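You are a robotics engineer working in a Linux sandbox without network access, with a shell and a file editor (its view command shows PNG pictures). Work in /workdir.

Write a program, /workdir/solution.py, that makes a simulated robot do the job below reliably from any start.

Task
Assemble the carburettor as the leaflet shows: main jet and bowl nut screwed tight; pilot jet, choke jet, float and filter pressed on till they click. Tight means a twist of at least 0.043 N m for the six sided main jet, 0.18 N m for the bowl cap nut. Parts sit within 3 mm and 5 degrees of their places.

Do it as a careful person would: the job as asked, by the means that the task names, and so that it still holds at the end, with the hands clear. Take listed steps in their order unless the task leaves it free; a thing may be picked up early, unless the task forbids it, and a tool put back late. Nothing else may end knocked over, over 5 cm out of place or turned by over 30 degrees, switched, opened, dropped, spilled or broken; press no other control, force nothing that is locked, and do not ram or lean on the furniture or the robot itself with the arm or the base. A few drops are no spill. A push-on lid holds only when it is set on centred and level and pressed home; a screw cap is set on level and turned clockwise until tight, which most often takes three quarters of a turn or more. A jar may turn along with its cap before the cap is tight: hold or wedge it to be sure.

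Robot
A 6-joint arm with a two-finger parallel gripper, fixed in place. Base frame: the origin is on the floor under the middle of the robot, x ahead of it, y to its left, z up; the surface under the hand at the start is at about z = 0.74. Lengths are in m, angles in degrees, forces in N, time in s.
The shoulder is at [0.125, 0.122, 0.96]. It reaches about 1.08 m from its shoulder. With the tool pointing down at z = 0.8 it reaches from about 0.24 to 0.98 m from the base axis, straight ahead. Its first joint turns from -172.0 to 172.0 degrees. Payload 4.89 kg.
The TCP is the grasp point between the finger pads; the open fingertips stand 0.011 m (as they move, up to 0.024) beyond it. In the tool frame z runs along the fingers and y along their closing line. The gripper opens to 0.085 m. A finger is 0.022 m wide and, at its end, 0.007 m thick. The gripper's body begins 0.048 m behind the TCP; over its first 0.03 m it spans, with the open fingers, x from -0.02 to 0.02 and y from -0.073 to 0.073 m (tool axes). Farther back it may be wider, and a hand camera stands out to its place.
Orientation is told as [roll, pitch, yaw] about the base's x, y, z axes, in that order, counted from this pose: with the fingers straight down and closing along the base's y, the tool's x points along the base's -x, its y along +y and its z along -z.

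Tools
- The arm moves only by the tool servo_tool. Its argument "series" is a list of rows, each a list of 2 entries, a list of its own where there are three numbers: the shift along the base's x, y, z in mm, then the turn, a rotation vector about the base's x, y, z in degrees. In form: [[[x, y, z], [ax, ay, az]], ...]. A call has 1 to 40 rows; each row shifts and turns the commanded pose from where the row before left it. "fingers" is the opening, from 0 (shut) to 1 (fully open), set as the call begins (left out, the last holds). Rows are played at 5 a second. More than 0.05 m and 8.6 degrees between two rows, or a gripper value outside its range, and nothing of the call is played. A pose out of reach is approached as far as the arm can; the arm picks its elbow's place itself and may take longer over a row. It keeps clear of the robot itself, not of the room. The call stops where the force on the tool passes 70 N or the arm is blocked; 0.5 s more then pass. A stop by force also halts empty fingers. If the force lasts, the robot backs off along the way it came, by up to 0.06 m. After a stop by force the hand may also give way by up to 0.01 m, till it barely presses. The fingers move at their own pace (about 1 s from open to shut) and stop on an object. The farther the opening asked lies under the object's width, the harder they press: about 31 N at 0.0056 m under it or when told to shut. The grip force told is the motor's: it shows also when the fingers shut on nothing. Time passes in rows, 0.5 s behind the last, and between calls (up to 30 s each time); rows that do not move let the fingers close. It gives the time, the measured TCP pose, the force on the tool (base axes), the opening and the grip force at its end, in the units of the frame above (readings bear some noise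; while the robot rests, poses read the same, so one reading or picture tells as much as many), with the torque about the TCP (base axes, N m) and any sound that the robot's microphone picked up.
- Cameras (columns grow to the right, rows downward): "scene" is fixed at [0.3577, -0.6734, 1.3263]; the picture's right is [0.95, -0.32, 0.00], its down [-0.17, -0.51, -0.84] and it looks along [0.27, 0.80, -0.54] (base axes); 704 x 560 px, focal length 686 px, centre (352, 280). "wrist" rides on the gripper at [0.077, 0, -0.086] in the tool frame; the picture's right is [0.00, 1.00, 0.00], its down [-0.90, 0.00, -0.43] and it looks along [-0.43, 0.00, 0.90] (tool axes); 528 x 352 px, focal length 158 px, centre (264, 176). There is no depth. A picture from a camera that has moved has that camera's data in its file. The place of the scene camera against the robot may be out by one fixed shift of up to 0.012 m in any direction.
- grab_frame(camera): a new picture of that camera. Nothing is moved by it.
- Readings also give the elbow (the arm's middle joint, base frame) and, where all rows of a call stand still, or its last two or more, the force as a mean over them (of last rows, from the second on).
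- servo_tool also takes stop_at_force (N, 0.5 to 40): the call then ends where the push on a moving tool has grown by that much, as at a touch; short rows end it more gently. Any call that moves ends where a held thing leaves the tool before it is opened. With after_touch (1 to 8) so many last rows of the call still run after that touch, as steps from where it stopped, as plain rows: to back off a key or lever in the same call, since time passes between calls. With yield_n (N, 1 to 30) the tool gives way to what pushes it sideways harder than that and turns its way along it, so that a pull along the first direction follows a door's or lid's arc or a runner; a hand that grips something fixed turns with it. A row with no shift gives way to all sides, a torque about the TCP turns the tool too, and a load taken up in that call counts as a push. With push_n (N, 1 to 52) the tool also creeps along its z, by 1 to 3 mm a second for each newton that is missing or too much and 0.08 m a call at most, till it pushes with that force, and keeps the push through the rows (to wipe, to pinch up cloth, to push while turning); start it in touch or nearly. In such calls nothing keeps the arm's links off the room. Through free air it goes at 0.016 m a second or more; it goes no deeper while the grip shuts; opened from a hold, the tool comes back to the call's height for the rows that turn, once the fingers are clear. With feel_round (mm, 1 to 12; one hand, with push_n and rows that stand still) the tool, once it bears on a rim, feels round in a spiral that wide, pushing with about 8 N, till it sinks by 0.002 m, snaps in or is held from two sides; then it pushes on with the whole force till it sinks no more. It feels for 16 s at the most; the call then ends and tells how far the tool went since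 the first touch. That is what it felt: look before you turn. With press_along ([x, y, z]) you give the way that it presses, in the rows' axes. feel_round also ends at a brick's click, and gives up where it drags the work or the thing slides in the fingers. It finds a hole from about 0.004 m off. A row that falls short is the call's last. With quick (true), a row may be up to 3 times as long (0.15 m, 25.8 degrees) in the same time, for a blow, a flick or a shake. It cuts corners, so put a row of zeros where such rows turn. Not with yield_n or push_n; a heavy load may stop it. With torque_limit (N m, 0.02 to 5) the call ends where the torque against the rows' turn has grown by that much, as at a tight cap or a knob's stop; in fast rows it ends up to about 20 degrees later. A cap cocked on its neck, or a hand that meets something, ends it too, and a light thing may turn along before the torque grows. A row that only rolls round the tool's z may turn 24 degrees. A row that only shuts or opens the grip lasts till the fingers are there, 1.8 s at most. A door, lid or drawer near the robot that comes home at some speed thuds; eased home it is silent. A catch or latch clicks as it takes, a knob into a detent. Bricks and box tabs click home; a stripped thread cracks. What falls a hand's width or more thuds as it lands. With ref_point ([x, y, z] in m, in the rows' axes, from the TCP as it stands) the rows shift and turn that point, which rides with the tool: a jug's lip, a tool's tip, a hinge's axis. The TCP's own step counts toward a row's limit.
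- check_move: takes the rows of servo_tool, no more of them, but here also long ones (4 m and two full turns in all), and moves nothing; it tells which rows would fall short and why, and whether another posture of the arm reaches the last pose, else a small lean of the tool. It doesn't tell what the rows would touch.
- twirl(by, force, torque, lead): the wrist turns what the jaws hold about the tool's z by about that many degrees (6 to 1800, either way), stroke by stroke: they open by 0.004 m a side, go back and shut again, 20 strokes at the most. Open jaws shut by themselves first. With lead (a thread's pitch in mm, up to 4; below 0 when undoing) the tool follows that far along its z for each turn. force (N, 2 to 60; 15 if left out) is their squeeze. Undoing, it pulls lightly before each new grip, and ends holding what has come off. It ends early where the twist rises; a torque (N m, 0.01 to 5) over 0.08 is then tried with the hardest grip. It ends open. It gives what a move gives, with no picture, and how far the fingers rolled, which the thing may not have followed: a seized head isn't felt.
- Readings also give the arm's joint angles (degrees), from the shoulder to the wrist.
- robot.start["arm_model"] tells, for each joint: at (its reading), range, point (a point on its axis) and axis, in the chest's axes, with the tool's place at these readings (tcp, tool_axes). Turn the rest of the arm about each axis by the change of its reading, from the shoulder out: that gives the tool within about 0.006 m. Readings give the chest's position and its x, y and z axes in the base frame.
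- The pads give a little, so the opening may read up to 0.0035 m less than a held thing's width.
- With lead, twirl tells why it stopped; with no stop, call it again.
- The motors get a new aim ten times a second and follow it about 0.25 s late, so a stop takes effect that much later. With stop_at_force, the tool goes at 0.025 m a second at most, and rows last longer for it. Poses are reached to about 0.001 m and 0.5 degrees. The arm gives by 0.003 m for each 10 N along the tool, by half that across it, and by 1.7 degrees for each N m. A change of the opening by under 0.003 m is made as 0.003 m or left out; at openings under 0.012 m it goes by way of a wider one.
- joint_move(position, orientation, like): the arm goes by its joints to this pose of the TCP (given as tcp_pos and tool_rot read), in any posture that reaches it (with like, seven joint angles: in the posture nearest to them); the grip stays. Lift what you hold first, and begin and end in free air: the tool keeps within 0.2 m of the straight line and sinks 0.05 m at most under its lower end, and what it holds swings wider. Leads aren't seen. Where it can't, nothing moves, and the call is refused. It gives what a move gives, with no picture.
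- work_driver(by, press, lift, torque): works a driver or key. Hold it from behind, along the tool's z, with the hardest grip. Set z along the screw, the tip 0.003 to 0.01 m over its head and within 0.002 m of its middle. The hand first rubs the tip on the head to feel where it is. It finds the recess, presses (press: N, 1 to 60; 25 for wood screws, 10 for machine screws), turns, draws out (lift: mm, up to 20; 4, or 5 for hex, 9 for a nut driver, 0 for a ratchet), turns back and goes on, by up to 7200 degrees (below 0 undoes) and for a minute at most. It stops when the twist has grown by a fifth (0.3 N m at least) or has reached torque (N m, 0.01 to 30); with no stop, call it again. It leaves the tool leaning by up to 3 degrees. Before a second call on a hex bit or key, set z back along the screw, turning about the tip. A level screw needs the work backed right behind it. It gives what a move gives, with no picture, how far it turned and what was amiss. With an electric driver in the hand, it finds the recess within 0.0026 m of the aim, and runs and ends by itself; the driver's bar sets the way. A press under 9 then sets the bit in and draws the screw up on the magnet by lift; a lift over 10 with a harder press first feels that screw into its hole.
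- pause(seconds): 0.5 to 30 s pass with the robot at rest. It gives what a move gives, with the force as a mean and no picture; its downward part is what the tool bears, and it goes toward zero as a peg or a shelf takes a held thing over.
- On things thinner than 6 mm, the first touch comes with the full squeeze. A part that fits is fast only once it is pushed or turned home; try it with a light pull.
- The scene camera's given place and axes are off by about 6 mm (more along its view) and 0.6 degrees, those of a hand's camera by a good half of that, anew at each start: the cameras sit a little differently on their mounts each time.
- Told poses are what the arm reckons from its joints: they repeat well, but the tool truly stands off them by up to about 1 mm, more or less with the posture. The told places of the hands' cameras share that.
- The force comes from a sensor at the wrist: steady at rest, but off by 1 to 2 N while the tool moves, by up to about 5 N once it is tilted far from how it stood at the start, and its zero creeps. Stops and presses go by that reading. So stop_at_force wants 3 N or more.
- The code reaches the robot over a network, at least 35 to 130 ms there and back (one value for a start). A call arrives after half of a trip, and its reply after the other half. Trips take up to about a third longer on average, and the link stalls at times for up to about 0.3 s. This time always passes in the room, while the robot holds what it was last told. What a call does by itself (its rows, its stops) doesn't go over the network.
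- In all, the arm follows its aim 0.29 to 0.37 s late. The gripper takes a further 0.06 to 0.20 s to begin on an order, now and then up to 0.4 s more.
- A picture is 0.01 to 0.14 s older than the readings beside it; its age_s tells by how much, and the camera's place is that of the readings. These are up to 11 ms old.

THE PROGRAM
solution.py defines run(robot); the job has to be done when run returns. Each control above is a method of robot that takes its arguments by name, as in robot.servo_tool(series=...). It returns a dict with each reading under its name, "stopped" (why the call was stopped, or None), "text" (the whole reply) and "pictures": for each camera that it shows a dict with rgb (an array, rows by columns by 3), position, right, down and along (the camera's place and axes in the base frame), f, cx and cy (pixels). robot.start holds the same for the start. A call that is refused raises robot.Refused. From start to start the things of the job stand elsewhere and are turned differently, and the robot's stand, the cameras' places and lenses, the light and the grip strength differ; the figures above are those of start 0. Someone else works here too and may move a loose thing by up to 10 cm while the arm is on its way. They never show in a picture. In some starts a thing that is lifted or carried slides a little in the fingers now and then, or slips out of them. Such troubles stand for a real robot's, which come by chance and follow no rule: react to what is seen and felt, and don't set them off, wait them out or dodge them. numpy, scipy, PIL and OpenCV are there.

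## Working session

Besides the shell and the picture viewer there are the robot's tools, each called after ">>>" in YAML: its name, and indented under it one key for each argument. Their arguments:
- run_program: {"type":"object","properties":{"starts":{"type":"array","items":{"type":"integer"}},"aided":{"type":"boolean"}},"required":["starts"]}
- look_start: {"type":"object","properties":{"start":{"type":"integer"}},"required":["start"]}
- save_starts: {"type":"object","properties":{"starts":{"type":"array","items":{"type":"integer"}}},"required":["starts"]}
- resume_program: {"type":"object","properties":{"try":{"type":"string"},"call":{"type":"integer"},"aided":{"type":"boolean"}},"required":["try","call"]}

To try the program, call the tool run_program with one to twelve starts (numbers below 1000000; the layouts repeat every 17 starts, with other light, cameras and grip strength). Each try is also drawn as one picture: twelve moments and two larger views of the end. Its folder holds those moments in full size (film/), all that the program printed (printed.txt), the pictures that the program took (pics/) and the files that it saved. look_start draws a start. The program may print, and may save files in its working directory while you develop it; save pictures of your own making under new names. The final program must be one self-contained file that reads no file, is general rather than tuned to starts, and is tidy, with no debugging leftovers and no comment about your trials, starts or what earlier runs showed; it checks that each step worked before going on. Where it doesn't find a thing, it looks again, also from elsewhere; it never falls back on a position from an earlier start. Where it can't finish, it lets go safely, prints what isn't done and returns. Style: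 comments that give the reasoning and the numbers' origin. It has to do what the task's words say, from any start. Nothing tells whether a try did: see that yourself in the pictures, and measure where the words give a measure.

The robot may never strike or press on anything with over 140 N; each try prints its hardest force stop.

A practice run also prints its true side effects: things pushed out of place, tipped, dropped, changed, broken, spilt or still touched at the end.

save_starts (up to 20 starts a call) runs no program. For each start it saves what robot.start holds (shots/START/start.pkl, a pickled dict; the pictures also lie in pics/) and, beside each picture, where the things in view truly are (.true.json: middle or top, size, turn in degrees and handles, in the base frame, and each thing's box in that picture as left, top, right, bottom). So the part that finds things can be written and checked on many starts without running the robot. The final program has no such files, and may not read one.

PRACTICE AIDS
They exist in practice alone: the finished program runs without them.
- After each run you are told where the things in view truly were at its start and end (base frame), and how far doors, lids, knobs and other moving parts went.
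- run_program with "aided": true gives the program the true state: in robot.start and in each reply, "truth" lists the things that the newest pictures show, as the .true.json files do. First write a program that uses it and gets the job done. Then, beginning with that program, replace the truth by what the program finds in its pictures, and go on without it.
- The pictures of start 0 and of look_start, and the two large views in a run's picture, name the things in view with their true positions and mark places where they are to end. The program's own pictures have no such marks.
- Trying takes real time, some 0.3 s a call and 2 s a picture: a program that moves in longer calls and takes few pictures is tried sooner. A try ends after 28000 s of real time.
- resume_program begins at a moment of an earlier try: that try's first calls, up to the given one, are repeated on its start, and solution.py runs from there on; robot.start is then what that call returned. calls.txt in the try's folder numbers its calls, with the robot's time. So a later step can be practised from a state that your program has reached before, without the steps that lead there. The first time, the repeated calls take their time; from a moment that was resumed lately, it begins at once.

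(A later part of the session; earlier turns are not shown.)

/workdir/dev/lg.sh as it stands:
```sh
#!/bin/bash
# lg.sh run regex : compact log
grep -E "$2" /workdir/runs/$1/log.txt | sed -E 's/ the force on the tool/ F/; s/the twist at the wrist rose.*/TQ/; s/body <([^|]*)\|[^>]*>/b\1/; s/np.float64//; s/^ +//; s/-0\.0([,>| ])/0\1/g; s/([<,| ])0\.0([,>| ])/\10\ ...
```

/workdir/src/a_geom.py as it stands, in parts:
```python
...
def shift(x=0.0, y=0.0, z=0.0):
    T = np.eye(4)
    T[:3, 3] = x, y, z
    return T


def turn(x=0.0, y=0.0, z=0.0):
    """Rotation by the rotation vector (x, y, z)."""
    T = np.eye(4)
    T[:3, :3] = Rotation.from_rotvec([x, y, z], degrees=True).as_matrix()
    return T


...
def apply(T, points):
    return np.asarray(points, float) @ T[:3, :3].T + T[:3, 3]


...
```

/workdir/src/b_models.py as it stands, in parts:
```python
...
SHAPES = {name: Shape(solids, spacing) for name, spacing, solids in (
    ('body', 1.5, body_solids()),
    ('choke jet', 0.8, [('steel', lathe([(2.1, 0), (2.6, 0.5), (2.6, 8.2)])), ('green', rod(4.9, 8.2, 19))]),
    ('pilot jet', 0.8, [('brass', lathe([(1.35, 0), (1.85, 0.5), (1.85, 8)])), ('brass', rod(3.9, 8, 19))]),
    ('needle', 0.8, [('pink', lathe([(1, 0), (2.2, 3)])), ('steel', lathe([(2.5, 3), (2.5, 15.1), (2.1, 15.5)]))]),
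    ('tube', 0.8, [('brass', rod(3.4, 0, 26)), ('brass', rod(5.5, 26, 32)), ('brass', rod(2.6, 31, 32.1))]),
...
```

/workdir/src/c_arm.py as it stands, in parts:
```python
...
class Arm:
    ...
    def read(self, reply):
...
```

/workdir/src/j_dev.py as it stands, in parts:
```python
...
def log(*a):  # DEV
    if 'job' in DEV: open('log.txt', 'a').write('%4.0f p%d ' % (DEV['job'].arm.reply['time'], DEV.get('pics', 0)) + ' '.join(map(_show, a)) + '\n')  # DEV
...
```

>>> run_program:
  starts: [127,128,129,130,131,133,134,135,136,137,138,139]
  aided: true

```text
start 127: the program ran to its end; ended at 1043 s after 425 calls; force stops 0; side effects: none; picture: runs/054_start127/film.png
truly, at the start (base frame, m): float needle middle [0.408, 0.174, 0.748], turned 118.0 degrees; emulsion tube middle [0.702, 0.057, 0.756], turned -37.0 degrees; bowl gasket middle [0.647, -0.185, 0.755], turned -100.0 degrees; drilled float bowl middle [0.773, -0.303, 0.756], turned 99.0 degrees; fibre washer middle [0.547, 0.07, 0.758], turned -75.0 degrees; pilot jet middle [0.681, 0.211, 0.744], turned 85.0 degrees; choke jet middle [0.522, -0.158, 0.745], turned 151.0 degrees; six sided main jet middle [0.704, -0.043, 0.744], turned 67.0 degrees; twin float middle [0.627, 0.119, 0.749], turned 88.0 degrees; bowl cap nut middle [0.579, -0.306, 0.751], turned 130.0 degrees; fuel filter middle [0.412, -0.123, 0.751], turned 15.0 degrees; ten amp fuse middle [0.553, -0.44, 0.759], turned -90.0 degrees; thirty amp fuse middle [0.553, -0.47, 0.759], turned -90.0 degrees; fifteen amp fuse middle [0.607, -0.44, 0.759], turned -90.0 degrees; peg block middle [0.64, -0.31, 0.748], turned -90.0 degrees; ten amp fuse middle [0.553, -0.5, 0.759], turned -90.0 degrees
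truly, at the end (base frame, m): bowl gasket middle [0.6, -0.04, 0.821], turned -90.0 degrees; drilled float bowl middle [0.6, -0.04, 0.837], turned 90.0 degrees; bowl cap nut middle [0.6, -0.04, 0.866], turned 149.0 degrees; fuel filter middle [0.626, -0.09, 0.84], turned -31.0 degrees; ribbed board middle [0.647, -0.185, 0.747], turned -100.0 degrees; peg block middle [0.64, -0.31, 0.748], turned -90.0 degrees; carburettor leaflet middle [0.88, 0.016, 0.873], turned -99.0 degrees; jet block middle [0.512, 0.108, 0.748], turned -75.0 degrees; fifteen amp fuse middle [0.607, -0.44, 0.759], turned -90.0 degrees; ten amp fuse middle [0.553, -0.44, 0.759], turned -90.0 degrees; twenty amp fuse middle [0.607, -0.47, 0.759], turned -90.0 degrees; thirty amp fuse middle [0.553, -0.47, 0.759], turned -90.0 degrees; slotted block middle [0.58, -0.485, 0.748], turned -90.0 degrees; fifteen amp fuse middle [0.607, -0.5, 0.759], turned -90.0 degrees; ten amp fuse middle [0.553, -0.5, 0.759], turned -90.0 degrees
The carburettor is assembled.

start 128: the program ran to its end; ended at 948 s after 388 calls; force stops 0; side effects: none; picture: runs/054_start128/film.png
truly, at the start (base frame, m): emulsion tube middle [0.52, -0.043, 0.756], turned 52.0 degrees; bowl gasket middle [0.606, -0.153, 0.755], turned -76.0 degrees; drilled float bowl middle [0.765, -0.163, 0.756], turned 115.0 degrees; fibre washer middle [0.606, 0.037, 0.758], turned -121.0 degrees; pilot jet middle [0.604, 0.209, 0.744], turned -66.0 degrees; choke jet middle [0.699, -0.188, 0.745], turned 61.0 degrees; six sided main jet middle [0.753, 0.293, 0.744], turned 84.0 degrees; twin float middle [0.604, 0.273, 0.749], turned 106.0 degrees; bowl cap nut middle [0.535, -0.135, 0.751], turned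 -116.0 degrees; fuel filter middle [0.69, -0.247, 0.751], turned -152.0 degrees; ribbed board middle [0.606, -0.153, 0.747], turned -76.0 degrees; ten amp fuse middle [0.653, -0.44, 0.759], turned -90.0 degrees
truly, at the end (base frame, m): bowl gasket middle [0.7, -0.04, 0.821], turned -90.0 degrees; drilled float bowl middle [0.7, -0.04, 0.837], turned 90.0 degrees; bowl cap nut middle [0.7, -0.04, 0.866], turned -91.0 degrees; fuel filter middle [0.726, -0.09, 0.84], turned -58.0 degrees; ribbed board middle [0.606, -0.153, 0.747], turned -76.0 degrees; peg block middle [0.74, -0.31, 0.748], turned -90.0 degrees; carburettor leaflet middle [0.98, 0.016, 0.873], turned -101.0 degrees; jet block middle [0.608, 0.089, 0.748], turned -121.0 degrees; fifteen amp fuse middle [0.707, -0.44, 0.759], turned -90.0 degrees; ten amp fuse middle [0.653, -0.44, 0.759], turned -90.0 degrees; twenty amp fuse middle [0.707, -0.47, 0.759], turned -90.0 degrees; thirty amp fuse middle [0.653, -0.47, 0.759], turned -90.0 degrees; slotted block middle [0.68, -0.485, 0.748], turned -90.0 degrees; fifteen amp fuse middle [0.707, -0.5, 0.759], turned -90.0 degrees; ten amp fuse middle [0.653, -0.5, 0.759], turned -90.0 degrees
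The carburettor is assembled.

start 129: the program ran to its end; ended at 1066 s after 423 calls; force stops 0; side effects: none; picture: runs/054_start129/film.png
truly, at the start (base frame, m): float needle middle [0.574, -0.187, 0.748], turned -95.0 degrees; emulsion tube middle [0.592, -0.031, 0.756], turned 61.0 degrees; bowl gasket middle [0.59, -0.279, 0.755], turned -101.0 degrees; drilled float bowl middle [0.495, -0.051, 0.756], turned 28.0 degrees; fibre washer middle [0.702, 0.069, 0.758], turned -56.0 degrees; pilot jet middle [0.573, -0.071, 0.744], turned -107.0 degrees; choke jet middle [0.737, -0.084, 0.745], turned -61.0 degrees; six sided main jet middle [0.563, -0.156, 0.744], turned -28.0 degrees; twin float middle [0.525, 0.227, 0.749], turned -156.0 degrees; bowl cap nut middle [0.659, -0.293, 0.751], turned 81.0 degrees; fuel filter middle [0.457, -0.136, 0.751], turned -173.0 degrees; jet block middle [0.656, 0.092, 0.748], turned -56.0 degrees; ribbed board middle [0.59, -0.279, 0.747], turned -101.0 degrees
truly, at the end (base frame, m): bowl gasket middle [0.651, -0.09, 0.821], turned -90.0 degrees; drilled float bowl middle [0.65, -0.09, 0.837], turned 91.0 degrees; fibre washer middle [0.65, -0.089, 0.854], turned -83.0 degrees; bowl cap nut middle [0.65, -0.09, 0.866], turned 90.0 degrees; fuel filter middle [0.676, -0.14, 0.84], turned -61.0 degrees; ribbed board middle [0.59, -0.279, 0.747], turned -101.0 degrees; peg block middle [0.69, -0.36, 0.748], turned -90.0 degrees; carburettor leaflet middle [0.92, 0.0, 0.873], turned -92.0 degrees; jet block middle [0.656, 0.092, 0.748], turned -56.0 degrees
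The carburettor is assembled.

start 130: the program ran to its end; ended at 1681 s after 655 calls; force stops 0; side effects: none; picture: runs/054_start130/film.png
truly, at the start (base frame, m): float needle middle [0.601, 0.15, 0.748], turned 121.0 degrees; emulsion tube middle [0.708, 0.109, 0.756], turned -74.0 degrees; bowl gasket middle [0.678, -0.147, 0.755], turned -70.0 degrees; drilled float bowl middle [0.8, -0.148, 0.756], turned 60.0 degrees; fibre washer middle [0.7, 0.169, 0.758], turned -114.0 degrees; pilot jet middle [0.656, 0.053, 0.744], turned -21.0 degrees; choke jet middle [0.646, 0.091, 0.745], turned -87.0 degrees; six sided main jet middle [0.599, -0.127, 0.744], turned -63.0 degrees; twin float middle [0.872, 0.297, 0.749], turned -161.0 degrees; bowl cap nut middle [0.583, -0.003, 0.751], turned -116.0 degrees; fuel filter middle [0.866, -0.019, 0.751], turned 71.0 degrees
truly, at the end (base frame, m): bowl gasket middle [0.75, 0.01, 0.821], turned -90.0 degrees; drilled float bowl middle [0.75, 0.01, 0.837], turned 90.0 degrees; bowl cap nut middle [0.75, 0.01, 0.866], turned -156.0 degrees; fuel filter middle [0.776, -0.04, 0.84], turned -73.0 degrees; ribbed board middle [0.678, -0.147, 0.747], turned -70.0 degrees; carburettor leaflet middle [1.009, -0.058, 0.873], turned -88.0 degrees; peg block middle [0.79, -0.26, 0.748], turned -90.0 degrees; jet block middle [0.696, 0.22, 0.748], turned -114.0 degrees; fifteen amp fuse middle [0.757, -0.39, 0.759], turned -90.0 degrees; ten amp fuse middle [0.703, -0.39, 0.759], turned -90.0 degrees; twenty amp fuse middle [0.757, -0.42, 0.759], turned -90.0 degrees; thirty amp fuse middle [0.703, -0.42, 0.759], turned -90.0 degrees; slotted block middle [0.73, -0.435, 0.748], turned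 -90.0 degrees; fifteen amp fuse middle [0.757, -0.45, 0.759], turned -90.0 degrees; ten amp fuse middle [0.703, -0.45, 0.759], turned -90.0 degrees
float: it slipped out of the fingers
bowl: it slipped out of the fingers
washer: it slipped out of the fingers
washer: it slipped out of the fingers
washer: the fingers did not close on it
washer: it slipped out of the fingers
The carburettor is assembled.

start 131: the program ran to its end; ended at 967 s after 403 calls; force stops 0; side effects: none; picture: runs/054_start131/film.png
truly, at the start (base frame, m): emulsion tube middle [0.658, -0.165, 0.756], turned 153.0 degrees; bowl gasket middle [0.538, -0.287, 0.755], turned -111.0 degrees; drilled float bowl middle [0.543, -0.413, 0.756], turned 85.0 degrees; fibre washer middle [0.51, -0.037, 0.758], turned -92.0 degrees; pilot jet middle [0.412, 0.107, 0.744], turned -79.0 degrees; six sided main jet middle [0.559, 0.111, 0.744], turned 27.0 degrees; twin float middle [0.655, -0.306, 0.749], turned 172.0 degrees; bowl cap nut middle [0.454, -0.287, 0.751], turned 54.0 degrees; fuel filter middle [0.456, -0.123, 0.751], turned -61.0 degrees; ribbed board middle [0.538, -0.287, 0.747], turned -111.0 degrees; jet block middle [0.487, 0.009, 0.748], turned -92.0 degrees
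truly, at the end (base frame, m): bowl gasket middle [0.6, -0.14, 0.821], turned -90.0 degrees; drilled float bowl middle [0.6, -0.14, 0.837], turned 90.0 degrees; fibre washer middle [0.6, -0.14, 0.854], turned -104.0 degrees; bowl cap nut middle [0.6, -0.14, 0.866], turned 76.0 degrees; fuel filter middle [0.626, -0.19, 0.84], turned -44.0 degrees; ribbed board middle [0.538, -0.287, 0.747], turned -111.0 degrees; carburettor leaflet middle [0.875, -0.194, 0.873], turned -78.0 degrees; peg block middle [0.64, -0.41, 0.748], turned -90.0 degrees; jet block middle [0.487, 0.009, 0.748], turned -92.0 degrees; fifteen amp fuse middle [0.607, -0.54, 0.759], turned -90.0 degrees; slotted block middle [0.58, -0.585, 0.748], turned -90.0 degrees
filter: it does not go into its place
The carburettor is assembled.

start 133: the program ran to its end; ended at 900 s after 369 calls; force stops 0; side effects: none; picture: runs/054_start133/film.png
truly, at the start (base frame, m): emulsion tube middle [0.699, 0.185, 0.756], turned -124.0 degrees; bowl gasket middle [0.52, -0.233, 0.755], turned -69.0 degrees; drilled float bowl middle [0.668, 0.067, 0.756], turned -66.0 degrees; fibre washer middle [0.505, -0.04, 0.758], turned -106.0 degrees; pilot jet middle [0.59, 0.084, 0.744], turned 173.0 degrees; choke jet middle [0.485, -0.139, 0.745], turned 142.0 degrees; six sided main jet middle [0.595, -0.194, 0.744], turned 79.0 degrees; twin float middle [0.558, 0.144, 0.749], turned 175.0 degrees; bowl cap nut middle [0.496, -0.371, 0.751], turned 83.0 degrees; fuel filter middle [0.611, -0.404, 0.751], turned -4.0 degrees; jet block middle [0.494, 0.011, 0.748], turned -106.0 degrees
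truly, at the end (base frame, m): bowl gasket middle [0.6, -0.09, 0.821], turned -89.0 degrees; drilled float bowl middle [0.6, -0.089, 0.837], turned -90.0 degrees; bowl cap nut middle [0.6, -0.09, 0.866], turned 74.0 degrees; fuel filter middle [0.626, -0.14, 0.84], turned -20.0 degrees; carburettor leaflet middle [0.855, -0.163, 0.873], turned -81.0 degrees; ribbed board middle [0.52, -0.233, 0.747], turned -69.0 degrees; peg block middle [0.64, -0.36, 0.748], turned -90.0 degrees; jet block middle [0.494, 0.011, 0.748], turned -106.0 degrees; fifteen amp fuse middle [0.607, -0.49, 0.759], turned -90.0 degrees; ten amp fuse middle [0.553, -0.49, 0.759], turned -90.0 degrees; twenty amp fuse middle [0.607, -0.52, 0.759], turned -90.0 degrees; slotted block middle [0.58, -0.535, 0.748], turned -90.0 degrees
The carburettor is assembled.

start 134: the program ran to its end; ended at 935 s after 390 calls; force stops 0; side effects: none; picture: runs/054_start134/film.png
truly, at the start (base frame, m): emulsion tube middle [0.508, -0.019, 0.756], turned 170.0 degrees; bowl gasket middle [0.527, -0.16, 0.755], turned -83.0 degrees; drilled float bowl middle [0.623, -0.116, 0.756], turned -62.0 degrees; fibre washer middle [0.54, 0.116, 0.758], turned -90.0 degrees; pilot jet middle [0.523, 0.041, 0.744], turned -90.0 degrees; choke jet middle [0.414, -0.022, 0.745], turned 158.0 degrees; six sided main jet middle [0.477, -0.035, 0.744], turned 174.0 degrees; twin float middle [0.659, 0.133, 0.749], turned 148.0 degrees; bowl cap nut middle [0.51, -0.339, 0.751], turned -72.0 degrees; fuel filter middle [0.706, -0.037, 0.751], turned 102.0 degrees; jet block middle [0.515, 0.161, 0.748], turned -90.0 degrees
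truly, at the end (base frame, m): bowl gasket middle [0.6, 0.011, 0.821], turned -90.0 degrees; drilled float bowl middle [0.6, 0.011, 0.837], turned -90.0 degrees; bowl cap nut middle [0.6, 0.01, 0.866], turned -29.0 degrees; fuel filter middle [0.626, -0.04, 0.84], turned -60.0 degrees; ribbed board middle [0.527, -0.16, 0.747], turned -83.0 degrees; carburettor leaflet middle [0.852, 0.061, 0.873], turned -89.0 degrees; peg block middle [0.64, -0.26, 0.748], turned -90.0 degrees; jet block middle [0.515, 0.161, 0.748], turned -90.0 degrees; fifteen amp fuse middle [0.607, -0.39, 0.759], turned -90.0 degrees; ten amp fuse middle [0.553, -0.39, 0.759], turned -90.0 degrees; twenty amp fuse middle [0.607, -0.42, 0.759], turned -90.0 degrees; thirty amp fuse middle [0.553, -0.42, 0.759], turned -90.0 degrees; slotted block middle [0.58, -0.435, 0.748], turned -90.0 degrees; fifteen amp fuse middle [0.607, -0.45, 0.759], turned -90.0 degrees; ten amp fuse middle [0.553, -0.45, 0.759], turned -90.0 degrees
washer: it slipped out of the fingers
washer: it slipped out of the fingers
The carburettor is assembled.

start 135: the program ran to its end; ended at 1087 s after 429 calls; force stops 0; side effects: none; picture: runs/054_start135/film.png
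truly, at the start (base frame, m): emulsion tube middle [0.638, -0.005, 0.756], turned -116.0 degrees; bowl gasket middle [0.608, -0.194, 0.755], turned -94.0 degrees; drilled float bowl middle [0.755, -0.205, 0.756], turned 157.0 degrees; fibre washer middle [0.685, 0.112, 0.758], turned -83.0 degrees; pilot jet middle [0.805, 0.009, 0.744], turned 2.0 degrees; choke jet middle [0.75, 0.244, 0.745], turned -8.0 degrees; six sided main jet middle [0.757, 0.161, 0.744], turned 79.0 degrees; twin float middle [0.581, 0.027, 0.749], turned 76.0 degrees; bowl cap nut middle [0.575, -0.08, 0.751], turned 65.0 degrees; fuel filter middle [0.651, -0.301, 0.751], turned 61.0 degrees; jet block middle [0.655, 0.153, 0.748], turned -83.0 degrees
truly, at the end (base frame, m): bowl gasket middle [0.7, -0.04, 0.821], turned -90.0 degrees; drilled float bowl middle [0.7, -0.04, 0.837], turned -89.0 degrees; bowl cap nut middle [0.7, -0.04, 0.866], turned 29.0 degrees; fuel filter middle [0.726, -0.09, 0.84], turned -60.0 degrees; ribbed board middle [0.608, -0.194, 0.747], turned -94.0 degrees; carburettor leaflet middle [0.966, -0.078, 0.873], turned -90.0 degrees; peg block middle [0.74, -0.31, 0.748], turned -90.0 degrees; jet block middle [0.655, 0.153, 0.748], turned -83.0 degrees; slotted block middle [0.68, -0.485, 0.748], turned -90.0 degrees
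The carburettor is assembled.

start 136: the program ran to its end; ended at 1359 s after 637 calls; force stops 0; side effects: none; picture: runs/054_start136/film.png
truly, at the start (base frame, m): bowl gasket middle [0.638, -0.255, 0.755], turned -113.0 degrees; drilled float bowl middle [0.547, -0.055, 0.756], turned 2.0 degrees; fibre washer middle [0.638, 0.097, 0.758], turned -92.0 degrees; pilot jet middle [0.654, -0.159, 0.744], turned -40.0 degrees; choke jet middle [0.608, -0.018, 0.745], turned -142.0 degrees; six sided main jet middle [0.716, 0.134, 0.744], turned -11.0 degrees; twin float middle [0.741, 0.241, 0.749], turned 53.0 degrees; bowl cap nut middle [0.725, -0.173, 0.751], turned -139.0 degrees; fuel filter middle [0.623, -0.07, 0.751], turned -137.0 degrees; ribbed board middle [0.638, -0.255, 0.747], turned -113.0 degrees; peg block middle [0.74, -0.31, 0.748], turned -90.0 degrees; jet block middle [0.614, 0.143, 0.748], turned -92.0 degrees; ten amp fuse middle [0.653, -0.44, 0.759], turned -90.0 degrees; carburettor leaflet middle [0.904, 0.05, 0.873], turned -91.0 degrees; fifteen amp fuse middle [0.707, -0.44, 0.759], turned -90.0 degrees; thirty amp fuse middle [0.653, -0.47, 0.759], turned -90.0 degrees
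truly, at the end (base frame, m): emulsion tube middle [0.7, -0.04, 0.849], turned -43.0 degrees; bowl gasket middle [0.7, -0.034, 0.823], turned -91.0 degrees; drilled float bowl middle [0.7, -0.04, 0.84], turned 90.0 degrees; fibre washer middle [0.638, 0.097, 0.758], turned -92.0 degrees; six sided main jet middle [0.7, -0.04, 0.867], turned -33.0 degrees; bowl cap nut middle [0.725, -0.173, 0.751], turned -139.0 degrees; fuel filter middle [0.623, -0.07, 0.751], turned -137.0 degrees; carburettor leaflet middle [0.904, 0.05, 0.873], turned -91.0 degrees; jet block middle [0.614, 0.143, 0.748], turned -92.0 degrees; ribbed board middle [0.638, -0.255, 0.747], turned -113.0 degrees; peg block middle [0.74, -0.31, 0.748], turned -90.0 degrees
bowl: it lies askew
bowl: it lies askew
bowl: it lies askew
bowl: it lies askew
bowl: it lies askew
bowl: it lies askew
bowl: it lies askew
bowl: it lies askew
bowl: it lies askew
bowl: it lies askew
bowl: it lies askew
bowl: it lies askew
Not fitted: bowl, washer, nut, filter

start 137: the program ran to its end; ended at 1078 s after 416 calls; force stops 0; side effects: none; picture: runs/054_start137/film.png
truly, at the start (base frame, m): emulsion tube middle [0.833, 0.175, 0.756], turned 50.0 degrees; bowl gasket middle [0.668, -0.132, 0.755], turned -79.0 degrees; drilled float bowl middle [0.767, -0.065, 0.756], turned -55.0 degrees; fibre washer middle [0.653, 0.259, 0.758], turned -73.0 degrees; pilot jet middle [0.824, 0.082, 0.744], turned 16.0 degrees; choke jet middle [0.637, 0.052, 0.745], turned 177.0 degrees; six sided main jet middle [0.831, 0.002, 0.744], turned 63.0 degrees; twin float middle [0.537, 0.122, 0.749], turned 82.0 degrees; bowl cap nut middle [0.564, -0.031, 0.751], turned 45.0 degrees;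 fuel filter middle [0.555, -0.199, 0.751], turned -131.0 degrees; ten amp fuse middle [0.653, -0.34, 0.759], turned -90.0 degrees; thirty amp fuse middle [0.653, -0.37, 0.759], turned -90.0 degrees; ribbed board middle [0.668, -0.132, 0.747], turned -79.0 degrees; ten amp fuse middle [0.653, -0.4, 0.759], turned -90.0 degrees
truly, at the end (base frame, m): bowl gasket middle [0.7, 0.061, 0.821], turned -90.0 degrees; drilled float bowl middle [0.7, 0.06, 0.837], turned -89.0 degrees; fibre washer middle [0.7, 0.061, 0.854], turned -89.0 degrees; bowl cap nut middle [0.7, 0.06, 0.866], turned 45.0 degrees; fuel filter middle [0.726, 0.01, 0.84], turned -105.0 degrees; ribbed board middle [0.668, -0.132, 0.747], turned -79.0 degrees; peg block middle [0.74, -0.21, 0.748], turned -90.0 degrees; carburettor leaflet middle [0.967, 0.148, 0.873], turned -92.0 degrees; jet block middle [0.616, 0.295, 0.748], turned -73.0 degrees; fifteen amp fuse middle [0.707, -0.34, 0.759], turned -90.0 degrees; ten amp fuse middle [0.653, -0.34, 0.759], turned -90.0 degrees; twenty amp fuse middle [0.707, -0.37, 0.759], turned -90.0 degrees; thirty amp fuse middle [0.653, -0.37, 0.759], turned -90.0 degrees; slotted block middle [0.68, -0.385, 0.748], turned -90.0 degrees; fifteen amp fuse middle [0.707, -0.4, 0.759], turned -90.0 degrees; ten amp fuse middle [0.653, -0.4, 0.759], turned -90.0 degrees
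The carburettor is assembled.

start 138: the program ran to its end; ended at 932 s after 377 calls; force stops 0; side effects: none; picture: runs/054_start138/film.png
truly, at the start (base frame, m): emulsion tube middle [0.799, 0.244, 0.756], turned 70.0 degrees; bowl gasket middle [0.736, -0.092, 0.755], turned -104.0 degrees; drilled float bowl middle [0.572, -0.117, 0.756], turned -155.0 degrees; fibre washer middle [0.677, 0.214, 0.758], turned -99.0 degrees; pilot jet middle [0.855, 0.047, 0.744], turned 99.0 degrees; choke jet middle [0.662, 0.147, 0.745], turned -87.0 degrees; six sided main jet middle [0.658, -0.03, 0.744], turned -72.0 degrees; twin float middle [0.772, 0.373, 0.749], turned 65.0 degrees; bowl cap nut middle [0.646, 0.102, 0.751], turned 28.0 degrees; fuel filter middle [0.834, -0.054, 0.751], turned 135.0 degrees
truly, at the end (base frame, m): bowl gasket middle [0.75, 0.06, 0.821], turned -90.0 degrees; drilled float bowl middle [0.75, 0.06, 0.837], turned -90.0 degrees; bowl cap nut middle [0.75, 0.06, 0.866], turned 45.0 degrees; fuel filter middle [0.776, 0.01, 0.84], turned -76.0 degrees; carburettor leaflet middle [1.021, 0.082, 0.873], turned -76.0 degrees; peg block middle [0.79, -0.21, 0.748], turned -90.0 degrees; jet block middle [0.659, 0.262, 0.748], turned -99.0 degrees
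The carburettor is assembled.

start 139: the program ran to its end; ended at 1029 s after 406 calls; force stops 0; side effects: none; picture: runs/054_start139/film.png
truly, at the start (base frame, m): float needle middle [0.606, -0.033, 0.748], turned -65.0 degrees; bowl gasket middle [0.55, -0.119, 0.755], turned -101.0 degrees; drilled float bowl middle [0.758, -0.212, 0.756], turned -109.0 degrees; fibre washer middle [0.66, 0.069, 0.758], turned -95.0 degrees; pilot jet middle [0.778, 0.138, 0.744], turned 49.0 degrees; choke jet middle [0.753, 0.062, 0.745], turned 164.0 degrees; six sided main jet middle [0.81, -0.067, 0.744], turned 180.0 degrees; twin float middle [0.533, 0.072, 0.749], turned 100.0 degrees; bowl cap nut middle [0.595, -0.33, 0.751], turned 46.0 degrees; fuel filter middle [0.639, -0.298, 0.751], turned 171.0 degrees; ribbed board middle [0.55, -0.119, 0.747], turned -101.0 degrees; jet block middle [0.64, 0.116, 0.748], turned -95.0 degrees
truly, at the end (base frame, m): bowl gasket middle [0.7, -0.04, 0.821], turned -90.0 degrees; drilled float bowl middle [0.7, -0.04, 0.837], turned -89.0 degrees; bowl cap nut middle [0.7, -0.04, 0.866], turned 89.0 degrees; fuel filter middle [0.726, -0.09, 0.84], turned -161.0 degrees; carburettor leaflet middle [0.947, -0.122, 0.873], turned -91.0 degrees; ribbed board middle [0.55, -0.119, 0.747], turned -101.0 degrees; peg block middle [0.687, -0.312, 0.748], turned -110.0 degrees; jet block middle [0.64, 0.116, 0.748], turned -95.0 degrees; fifteen amp fuse middle [0.707, -0.44, 0.759], turned -90.0 degrees; ten amp fuse middle [0.653, -0.44, 0.759], turned -90.0 degrees; twenty amp fuse middle [0.707, -0.47, 0.759], turned -90.0 degrees; thirty amp fuse middle [0.653, -0.47, 0.759], turned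 -90.0 degrees; slotted block middle [0.68, -0.485, 0.748], turned -90.0 degrees; fifteen amp fuse middle [0.707, -0.5, 0.759], turned -90.0 degrees
The carburettor is assembled.
```

```bash
cd /workdir; dev/lg.sh 054_start136 'gasket|bowl|free|at part' 170 | sed -n '/see gasket/,$p' | head -26; echo; dev/lg.sh 054_start130 'washer|SLIP|detour|felt' 130 | grep -v 'survey\|last look'; echo;  dev/lg.sh 054_start134 'washer|detour|felt' 130 | sed -n '/see washer/,$p' | grep -v 'last look'; echo; dev/lg.sh 054_start131 'filter|hemmed|push|detour' 150 | sed -n '/see filter/,$p' | grep -v 'last look'
```

```text
631 p59   see gasket [0.35, 0.27, 0.22, 0.18]
631 p59 plan gasket <-63.6,-214.3,14.0|0,0,66.6> ((3.6), 0) TRUE 0,0.4,0.4 tilt 0
639 p60 last look gasket 0.57 TRUE 0,0.4,0.4 tilt 0
646 p60 at part <-0.3,0.2,3.2|0.1,-0.3,0.3> None
657 p60 grip gasket 68.00 1.90
667 p62 hover gasket b0.4,0.1,-0.1 TRUE -0.3,1.0,-0.2 tilt 0
671 p62 offer gasket 0.00 0 <-0.6,0,-0.4|0.3,0.1,-0.2> 0.2,0.6,2.0 None
678 p64 inspect gasket 0.53 <-0.7,-0.3,-0.1|-2.6,-2.1,-0.2> 2.58 TRUE -0.3,1.5,2.5 tilt 4 TRUE -0.1,0.8,2.5 tilt 4
688 p64 feel gasket -0.53  F
690 p64 done gasket
697 p66   see bowl [0.73, 0.35, 0.35, 0.28]
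697 p66 plan bowl <-153.1,-13.6,0|0.0,0,1.9> ((4.3), 0) TRUE 0.1,0.5,0.6 tilt 0
705 p67 last look bowl 0.70 TRUE 0.1,0.5,0.6 tilt 0
712 p67 at part <-0.3,0,-0.6|0,0.1,-0.1> None
714 p67 grip bowl 58.00 41.90
723 p69 hover bowl b0.1,0.2,0.2 TRUE 0.2,0.2,0.3 tilt 1
736 p69 offer bowl 0.00 0 <0.3,-0.2,3.7|0,0.0,0.1> 0.3,0.3,0.6  F
744 p71 inspect bowl 0.67 <0.9,0.1,3.1|-0.2,-2.9,-0.3> 4.70 TRUE 0,0.4,2.9 tilt 3 TRUE -0.1,0.5,-0.2 tilt 3
754 p71 feel bowl 3.00  F
755 p71 TROUBLE bowl it lies askew
757 p71 plan bowl <0.2,-0.6,84.8|-2.4,-2.2,-90.2> ((4.5), 0) TRUE -0.1,0.5,-0.2 tilt 3
760 p72 last look bowl 0.52 TRUE -0.1,0.5,-0.2 tilt 3
767 p72 at part <0.3,0.5,0.6|-0.1,0.2,0> None
769 p72 grip bowl 58.00 43.10
776 p74 hover bowl b0.4,0.1,0.1 TRUE -0.1,0.7,0.2 tilt 1
788 p74 offer bowl 0.00 0 <0,0.1,4.2|-0.1,-0.4,0.1> 0.3,0.6,0.5  F

109 p18 felt -0.01
192 p29 felt -0.05
370 p44 felt -0.00
551 p51 SLIP float <42.5,85.3,135.2|0,0.0,-111.5> TRUE 94.8,7.9,-136.1 tilt 0
571 p55 detour <809.2,150.4,740.6|0,0.0,0>
772 p74 SLIP bowl <19.6,-65.3,143.3|-0.1,0.1,-102.4> TRUE 76.3,22.8,-129.4 tilt 153
862 p84 detour <810.4,-134.8,773.8|0,-127.3,127.3>
941 p90 detour <651.0,-275.5,773.8|90.0,0,0.0>
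985 p94 detour <651.0,-291.0,740.6|0,0.0,30.0>
1031 p98 detour <691.0,-275.3,773.8|0,-127.3,127.3>
1084 p102 detour <810.4,-150.3,740.6|0,0.0,60.0>
1196 p113   see washer [0.66, 0.31]
1196 p113 plan washer <-48.9,159.1,17.0|0,0,-0.2> ((2.9), 0) TRUE -0.2,0.7,-0.6 tilt 0
1210 p114 grip washer 23.60 17.30
1215 p115 TROUBLE washer it slipped out of the fingers
1215 p116 SLIP washer <-26.8,84.9,148.1|0.3,0,-15.2> TRUE -0.6,14.8,-148.7 tilt 180
1232 p120   see washer [0.76, 0.21]
1232 p120 plan washer <-27.2,99.3,0|0.0,0,0> ((4.3), 2) TRUE -0.2,0.4,-0.6 tilt 180
1248 p121 felt -0.07
1258 p121 grip washer 22.40 18.80
1260 p121 TROUBLE washer it slipped out of the fingers
1260 p122 SLIP washer <-27.4,99.5,24.2|0.2,-0.1,75.1> TRUE 0.1,-0.8,-24.8 tilt 180
1278 p126   see washer [0.76, 0.2]
1278 p126 plan washer <-27.5,98.4,0|0.0,0,0.5> ((4.2), 2) TRUE 0.2,0.3,-0.6 tilt 180
1299 p127 felt -0.17
1313 p127 grip washer 20.00 0.40
1314 p127 TROUBLE washer the fingers did not close on it
1326 p129   see washer [0.79, 0.22]
1326 p129 plan washer <-25.3,93.1,0|0.0,0,0> ((4.4), 2) 
1350 p130 felt 0.03
1358 p130 grip washer 22.80 35.80
1359 p130 TROUBLE washer it slipped out of the fingers
1359 p131 SLIP washer <-25.6,93.0,8.6|0.3,-0.1,45.0> 
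1379 p135   see washer [0.76, 0.17]
1379 p135 plan washer <-26.2,92.3,0|0.0,0,-0.6> ((4.3), 2) 
1393 p136 felt -0.07
1404 p136 grip washer 22.00 16.60
1418 p138 hover washer b0.2,-0.1,-0.1 TRUE 0.3,0.3,0.3 tilt 179
1429 p138 offer washer 0.00 0 <0,0.8,0.7|1.2,-0.1,0.2> -0.5,0,0.2 None
1438 p140 inspect washer 0.81 <0.5,0.2,-0.6|-0.4,-2.0,0> 1.17 TRUE 1.0,0.7,0 tilt 180 TRUE 0.5,0.9,0.6 tilt 180
1438 p140 done washer
1628 p148 felt -0.81

647 p67   see washer [0.71, 0.26]
647 p67 plan washer <-60.1,105.8,17.0|0,0,0.3> ((3.0), 0) TRUE 0.4,0.8,0.7 tilt 0
664 p68 grip washer 24.00 36.90
665 p68 TROUBLE washer it slipped out of the fingers
665 p69 SLIP washer <-60.3,105.6,30.1|0.4,-0.1,0.6> TRUE 0.6,0.1,-12.4 tilt 0
680 p73   see washer [0.72, 0.27]
680 p73 plan washer <-59.9,105.3,17.0|0,0,-1.0> ((4.4), 2) TRUE 0.2,0.3,0.7 tilt 0
711 p74 grip washer 22.70 17.20
718 p76 hover washer b0.3,-0.1,-0.1 TRUE -0.3,0.5,0.5 tilt 0
726 p76 TROUBLE washer it slipped out of the fingers
726 p77 SLIP washer <0.8,0.2,115.0|0.1,0.3,0.1> TRUE 0.4,0.3,-1.4 tilt 0
735 p79 inspect washer 0.80 <0.6,0.8,-1.0|0.2,-1.2,0> 1.62 TRUE 1.1,1.5,1.2 tilt 0 TRUE 0.6,0.7,2.2 tilt 0
735 p79 done washer

849 p73   see filter [0.64, 0.4, 0.21, 0.18]
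849 p73 plan filter <-131.7,-5.9,11.0|-48.0,-80.4,-48.0> ((4.4), 0) TRUE 0.1,-0.5,-0.7 tilt 90
866 p74 grip filter 22.10 26.90
876 p76 hover filter b-0.1,-0.4,0 TRUE -0.2,-0.3,-0.3 tilt 0
882 p76 offer filter 0.00 0 <-0.6,0.4,10.2|-0.4,-0.1,0.3> -0.1,0.1,0.7  F
887 p76 hemmed False
895 p76 offer filter -1.00 0 <-0.8,0.1,0.9|-0.1,-0.4,0.3> 0.2,0,5.7 None
899 p76 hemmed False
899 p76 TROUBLE filter it does not go into its place
914 p76 laid filter -0.28
924 p78   see filter [0.66, 0.38, 0.26, 0.25]
924 p78 plan filter <65.2,-157.5,11.0|0.2,-90.0,0.2> ((4.4), 0) TRUE 0.1,0.1,-0.7 tilt 90
940 p79 grip filter 22.10 26.80
949 p81 hover filter b0.3,-0.3,-0.1 TRUE 0.2,0.3,-0.5 tilt 0
959 p81 offer filter 0.00 0 <-0.4,0.2,1.0|0.2,-0.1,-0.1> -0.4,0.5,6.3 None
962 p81 push 18 -0.17 1
965 p81 done filter
```

```bash
cd /workdir && python3 - <<'E'
import re,glob,numpy as np
exec(open('src/a_geom.py').read()); exec(open('src/b_models.py').read())
for n in ('gasket','bowl','washer'):
    R=[]
    for f in sorted(glob.glob('runs/0[3-5]*/log.txt')):
        for l in open(f):
            m=re.search(r'inspect %s (\S+) <(\S+)\|(\S+)> (\S+) (.*)'%n,l)
            if m and float(m[1])>.25:
                T=shift(*map(float,m[2].split(',')))@turn(*map(float,m[3].split(','))); c=SHAPES[n].corners; d=apply(T,c)-c
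                R.append((np.ptp(d[:,2]),float(m[4]),m[5].split()[-1:] ,f[5:17]))
    print(n,len(R),'ptp',np.sort([r[0] for r in R]).round(1)[-22:]); print('  off',np.sort([r[1] for r in R]).round(1)[-22:]); print('  ',[(round(r[0],1),r[1],r[2],r[3]) for r in R if (r[0]>2.1 or r[1]>2.4) and '136' not in r[3]+'6'*('054_start13'==r[3][:11])][:8])
E
grep -h 'offer bowl' runs/0{48,52,53,54}*/log.txt | sed -E 's/.*<[^,]*,[^,]*,([^|]*)\|.*/\1/' | sort -n | tr '\n' ' '; echo;  grep -h 'offer gasket' runs/0{48,52,53,54}*/log.txt | sed -E 's/.*<[^,]*,[^,]*,([^|]*)\|[^ ]* [^,]*,[^,]*,([^ ]*).*/\1:\2/' | sort -n | tr '\n' ' '
```

```text
-0.5 -0.4 -0.3 -0.3 -0.2 -0.2 -0.2 -0.2 -0.1 -0.1 -0.1 -0.1 -0.1 -0.0 -0.0 -0.0 -0.0 0.0 0.0 0.0 0.1 0.1 0.1 0.2 0.2 0.2 0.3 0.3 0.4 0.4 0.4 0.4 0.6 0.8 1.0 2.6 3.7 4.0 4.0 4.2 4.2 4.2 4.5 4.7 4.7 4.7 5.0 5.0 5.1 
-0.9:0.8 -0.7:0.0 -0.7:0.4 -0.6:0.3 -0.6:1.8 -0.6:2.2 -0.5:0.3 -0.5:1.9 -0.5:2.3 -0.4:1.5 -0.4:1.7 -0.4:2.0 -0.4:2.6 -0.3:1.9 -0.3:2.0 -0.3:3.1 -0.2:1.3 -0.2:1.5 -0.2:1.5 -0.2:2.2 -0.2:2.7 -0.1:1.1 -0.1:1.6 0.0:1.1 0.0:2.3 0.0:2.5 0.1:-0.3 0.1:0.6 0.1:1.7 0.2:0.6 0.2:1.0 0.2:1.2 0.2:1.3 0.2:1.3 0.3:1.8 0.4:1.9 0.4:2.2 0.4:2.9 0.5:0.0 Traceback (most recent call last):
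  File "<stdin>", line 10, in <module>
ValueError: could not convert string to float: 'TRUE'
```

```bash
cd /workdir && python3 - <<'E'
import re,glob,numpy as np
exec(open('src/a_geom.py').read()); exec(open('src/b_models.py').read())
for n in ('gasket','bowl','washer'):
    R=[]
    for f in sorted(glob.glob('runs/0[3-5]*/log.txt')):
        for l in open(f):
            m=re.search(r'inspect %s (\S+) <(\S+)\|(\S+)> ([0-9.]+) (.*)'%n,l)
            if m and float(m[1])>.25 and not (n=='bowl' and '136' in f):
                T=shift(*map(float,m[2].split(',')))@turn(*map(float,m[3].split(','))); c=SHAPES[n].corners; d=apply(T,c)-c
                R.append((float(np.ptp(d[:,2])),float(m[4]),m[5].split()[-1:] ,f[5:17]))
    print(n,len(R),'ptp',np.sort([r[0] for r in R]).round(1)[-14:]); print('  off',np.sort([r[1] for r in R]).round(1)[-14:]); print('  ',[(round(r[0],1),r[1],r[2],r[3]) for r in R if (r[0]>2.1 or r[1]>2.4)][:8])
E
grep -E 'offer bowl [^ ]* [^ ]* <[^,]*,[^,]*,(2\.6|1\.0)' runs/0{48,52,53,54}*/log.txt | cut -c1-120
```

```text
gasket 65 ptp [1.6 1.6 1.7 1.7 1.7 1.7 1.7 1.9 1.9 2.  2.2 2.4 2.4 5. ]
  off [1.4 1.4 1.5 1.5 1.6 1.8 1.8 1.8 2.  2.6 2.6 2.8 3.  4.1]
   [(2.4, 4.11, ['4'], '047_start7/l'), (2.2, 2.57, ['0'], '052_start113'), (1.0, 2.83, ['0'], '052_start120'), (2.4, 3.02, ['0'], '053_start120'), (5.0, 2.58, ['4'], '054_start136')]
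bowl 57 ptp [0.7 0.7 0.7 0.7 0.7 0.7 0.7 1.2 1.3 1.4 1.6 1.7 2.2 3.1]
  off [0.9 0.9 0.9 0.9 0.9 1.  1.1 1.2 1.3 1.5 1.6 2.  2.  2.2]
   [(3.1, 2.2, ['0'], '052_start117'), (2.2, 1.95, ['0'], '054_start128')]
washer 56 ptp [1.3 1.4 1.4 1.4 1.4 1.4 1.5 1.6 1.6 1.6 1.6 1.6 1.7 1.9]
  off [1.3 1.3 1.3 1.4 1.4 1.4 1.4 1.4 1.5 1.5 1.5 1.6 1.6 1.6]
   []
runs/052_start119/log.txt: 743 p73 offer bowl 0.00 0 <0.8,0.4,2.6|-0.4,-1.2,0.0> 0.7,-1.5,-0.2  the force on the tool
runs/052_start121/log.txt: 632 p57 offer bowl 0.00 0 <-0.3,0.3,1.0|0.3,1.0,0.2> -0.5,0.2,4.6 None
```

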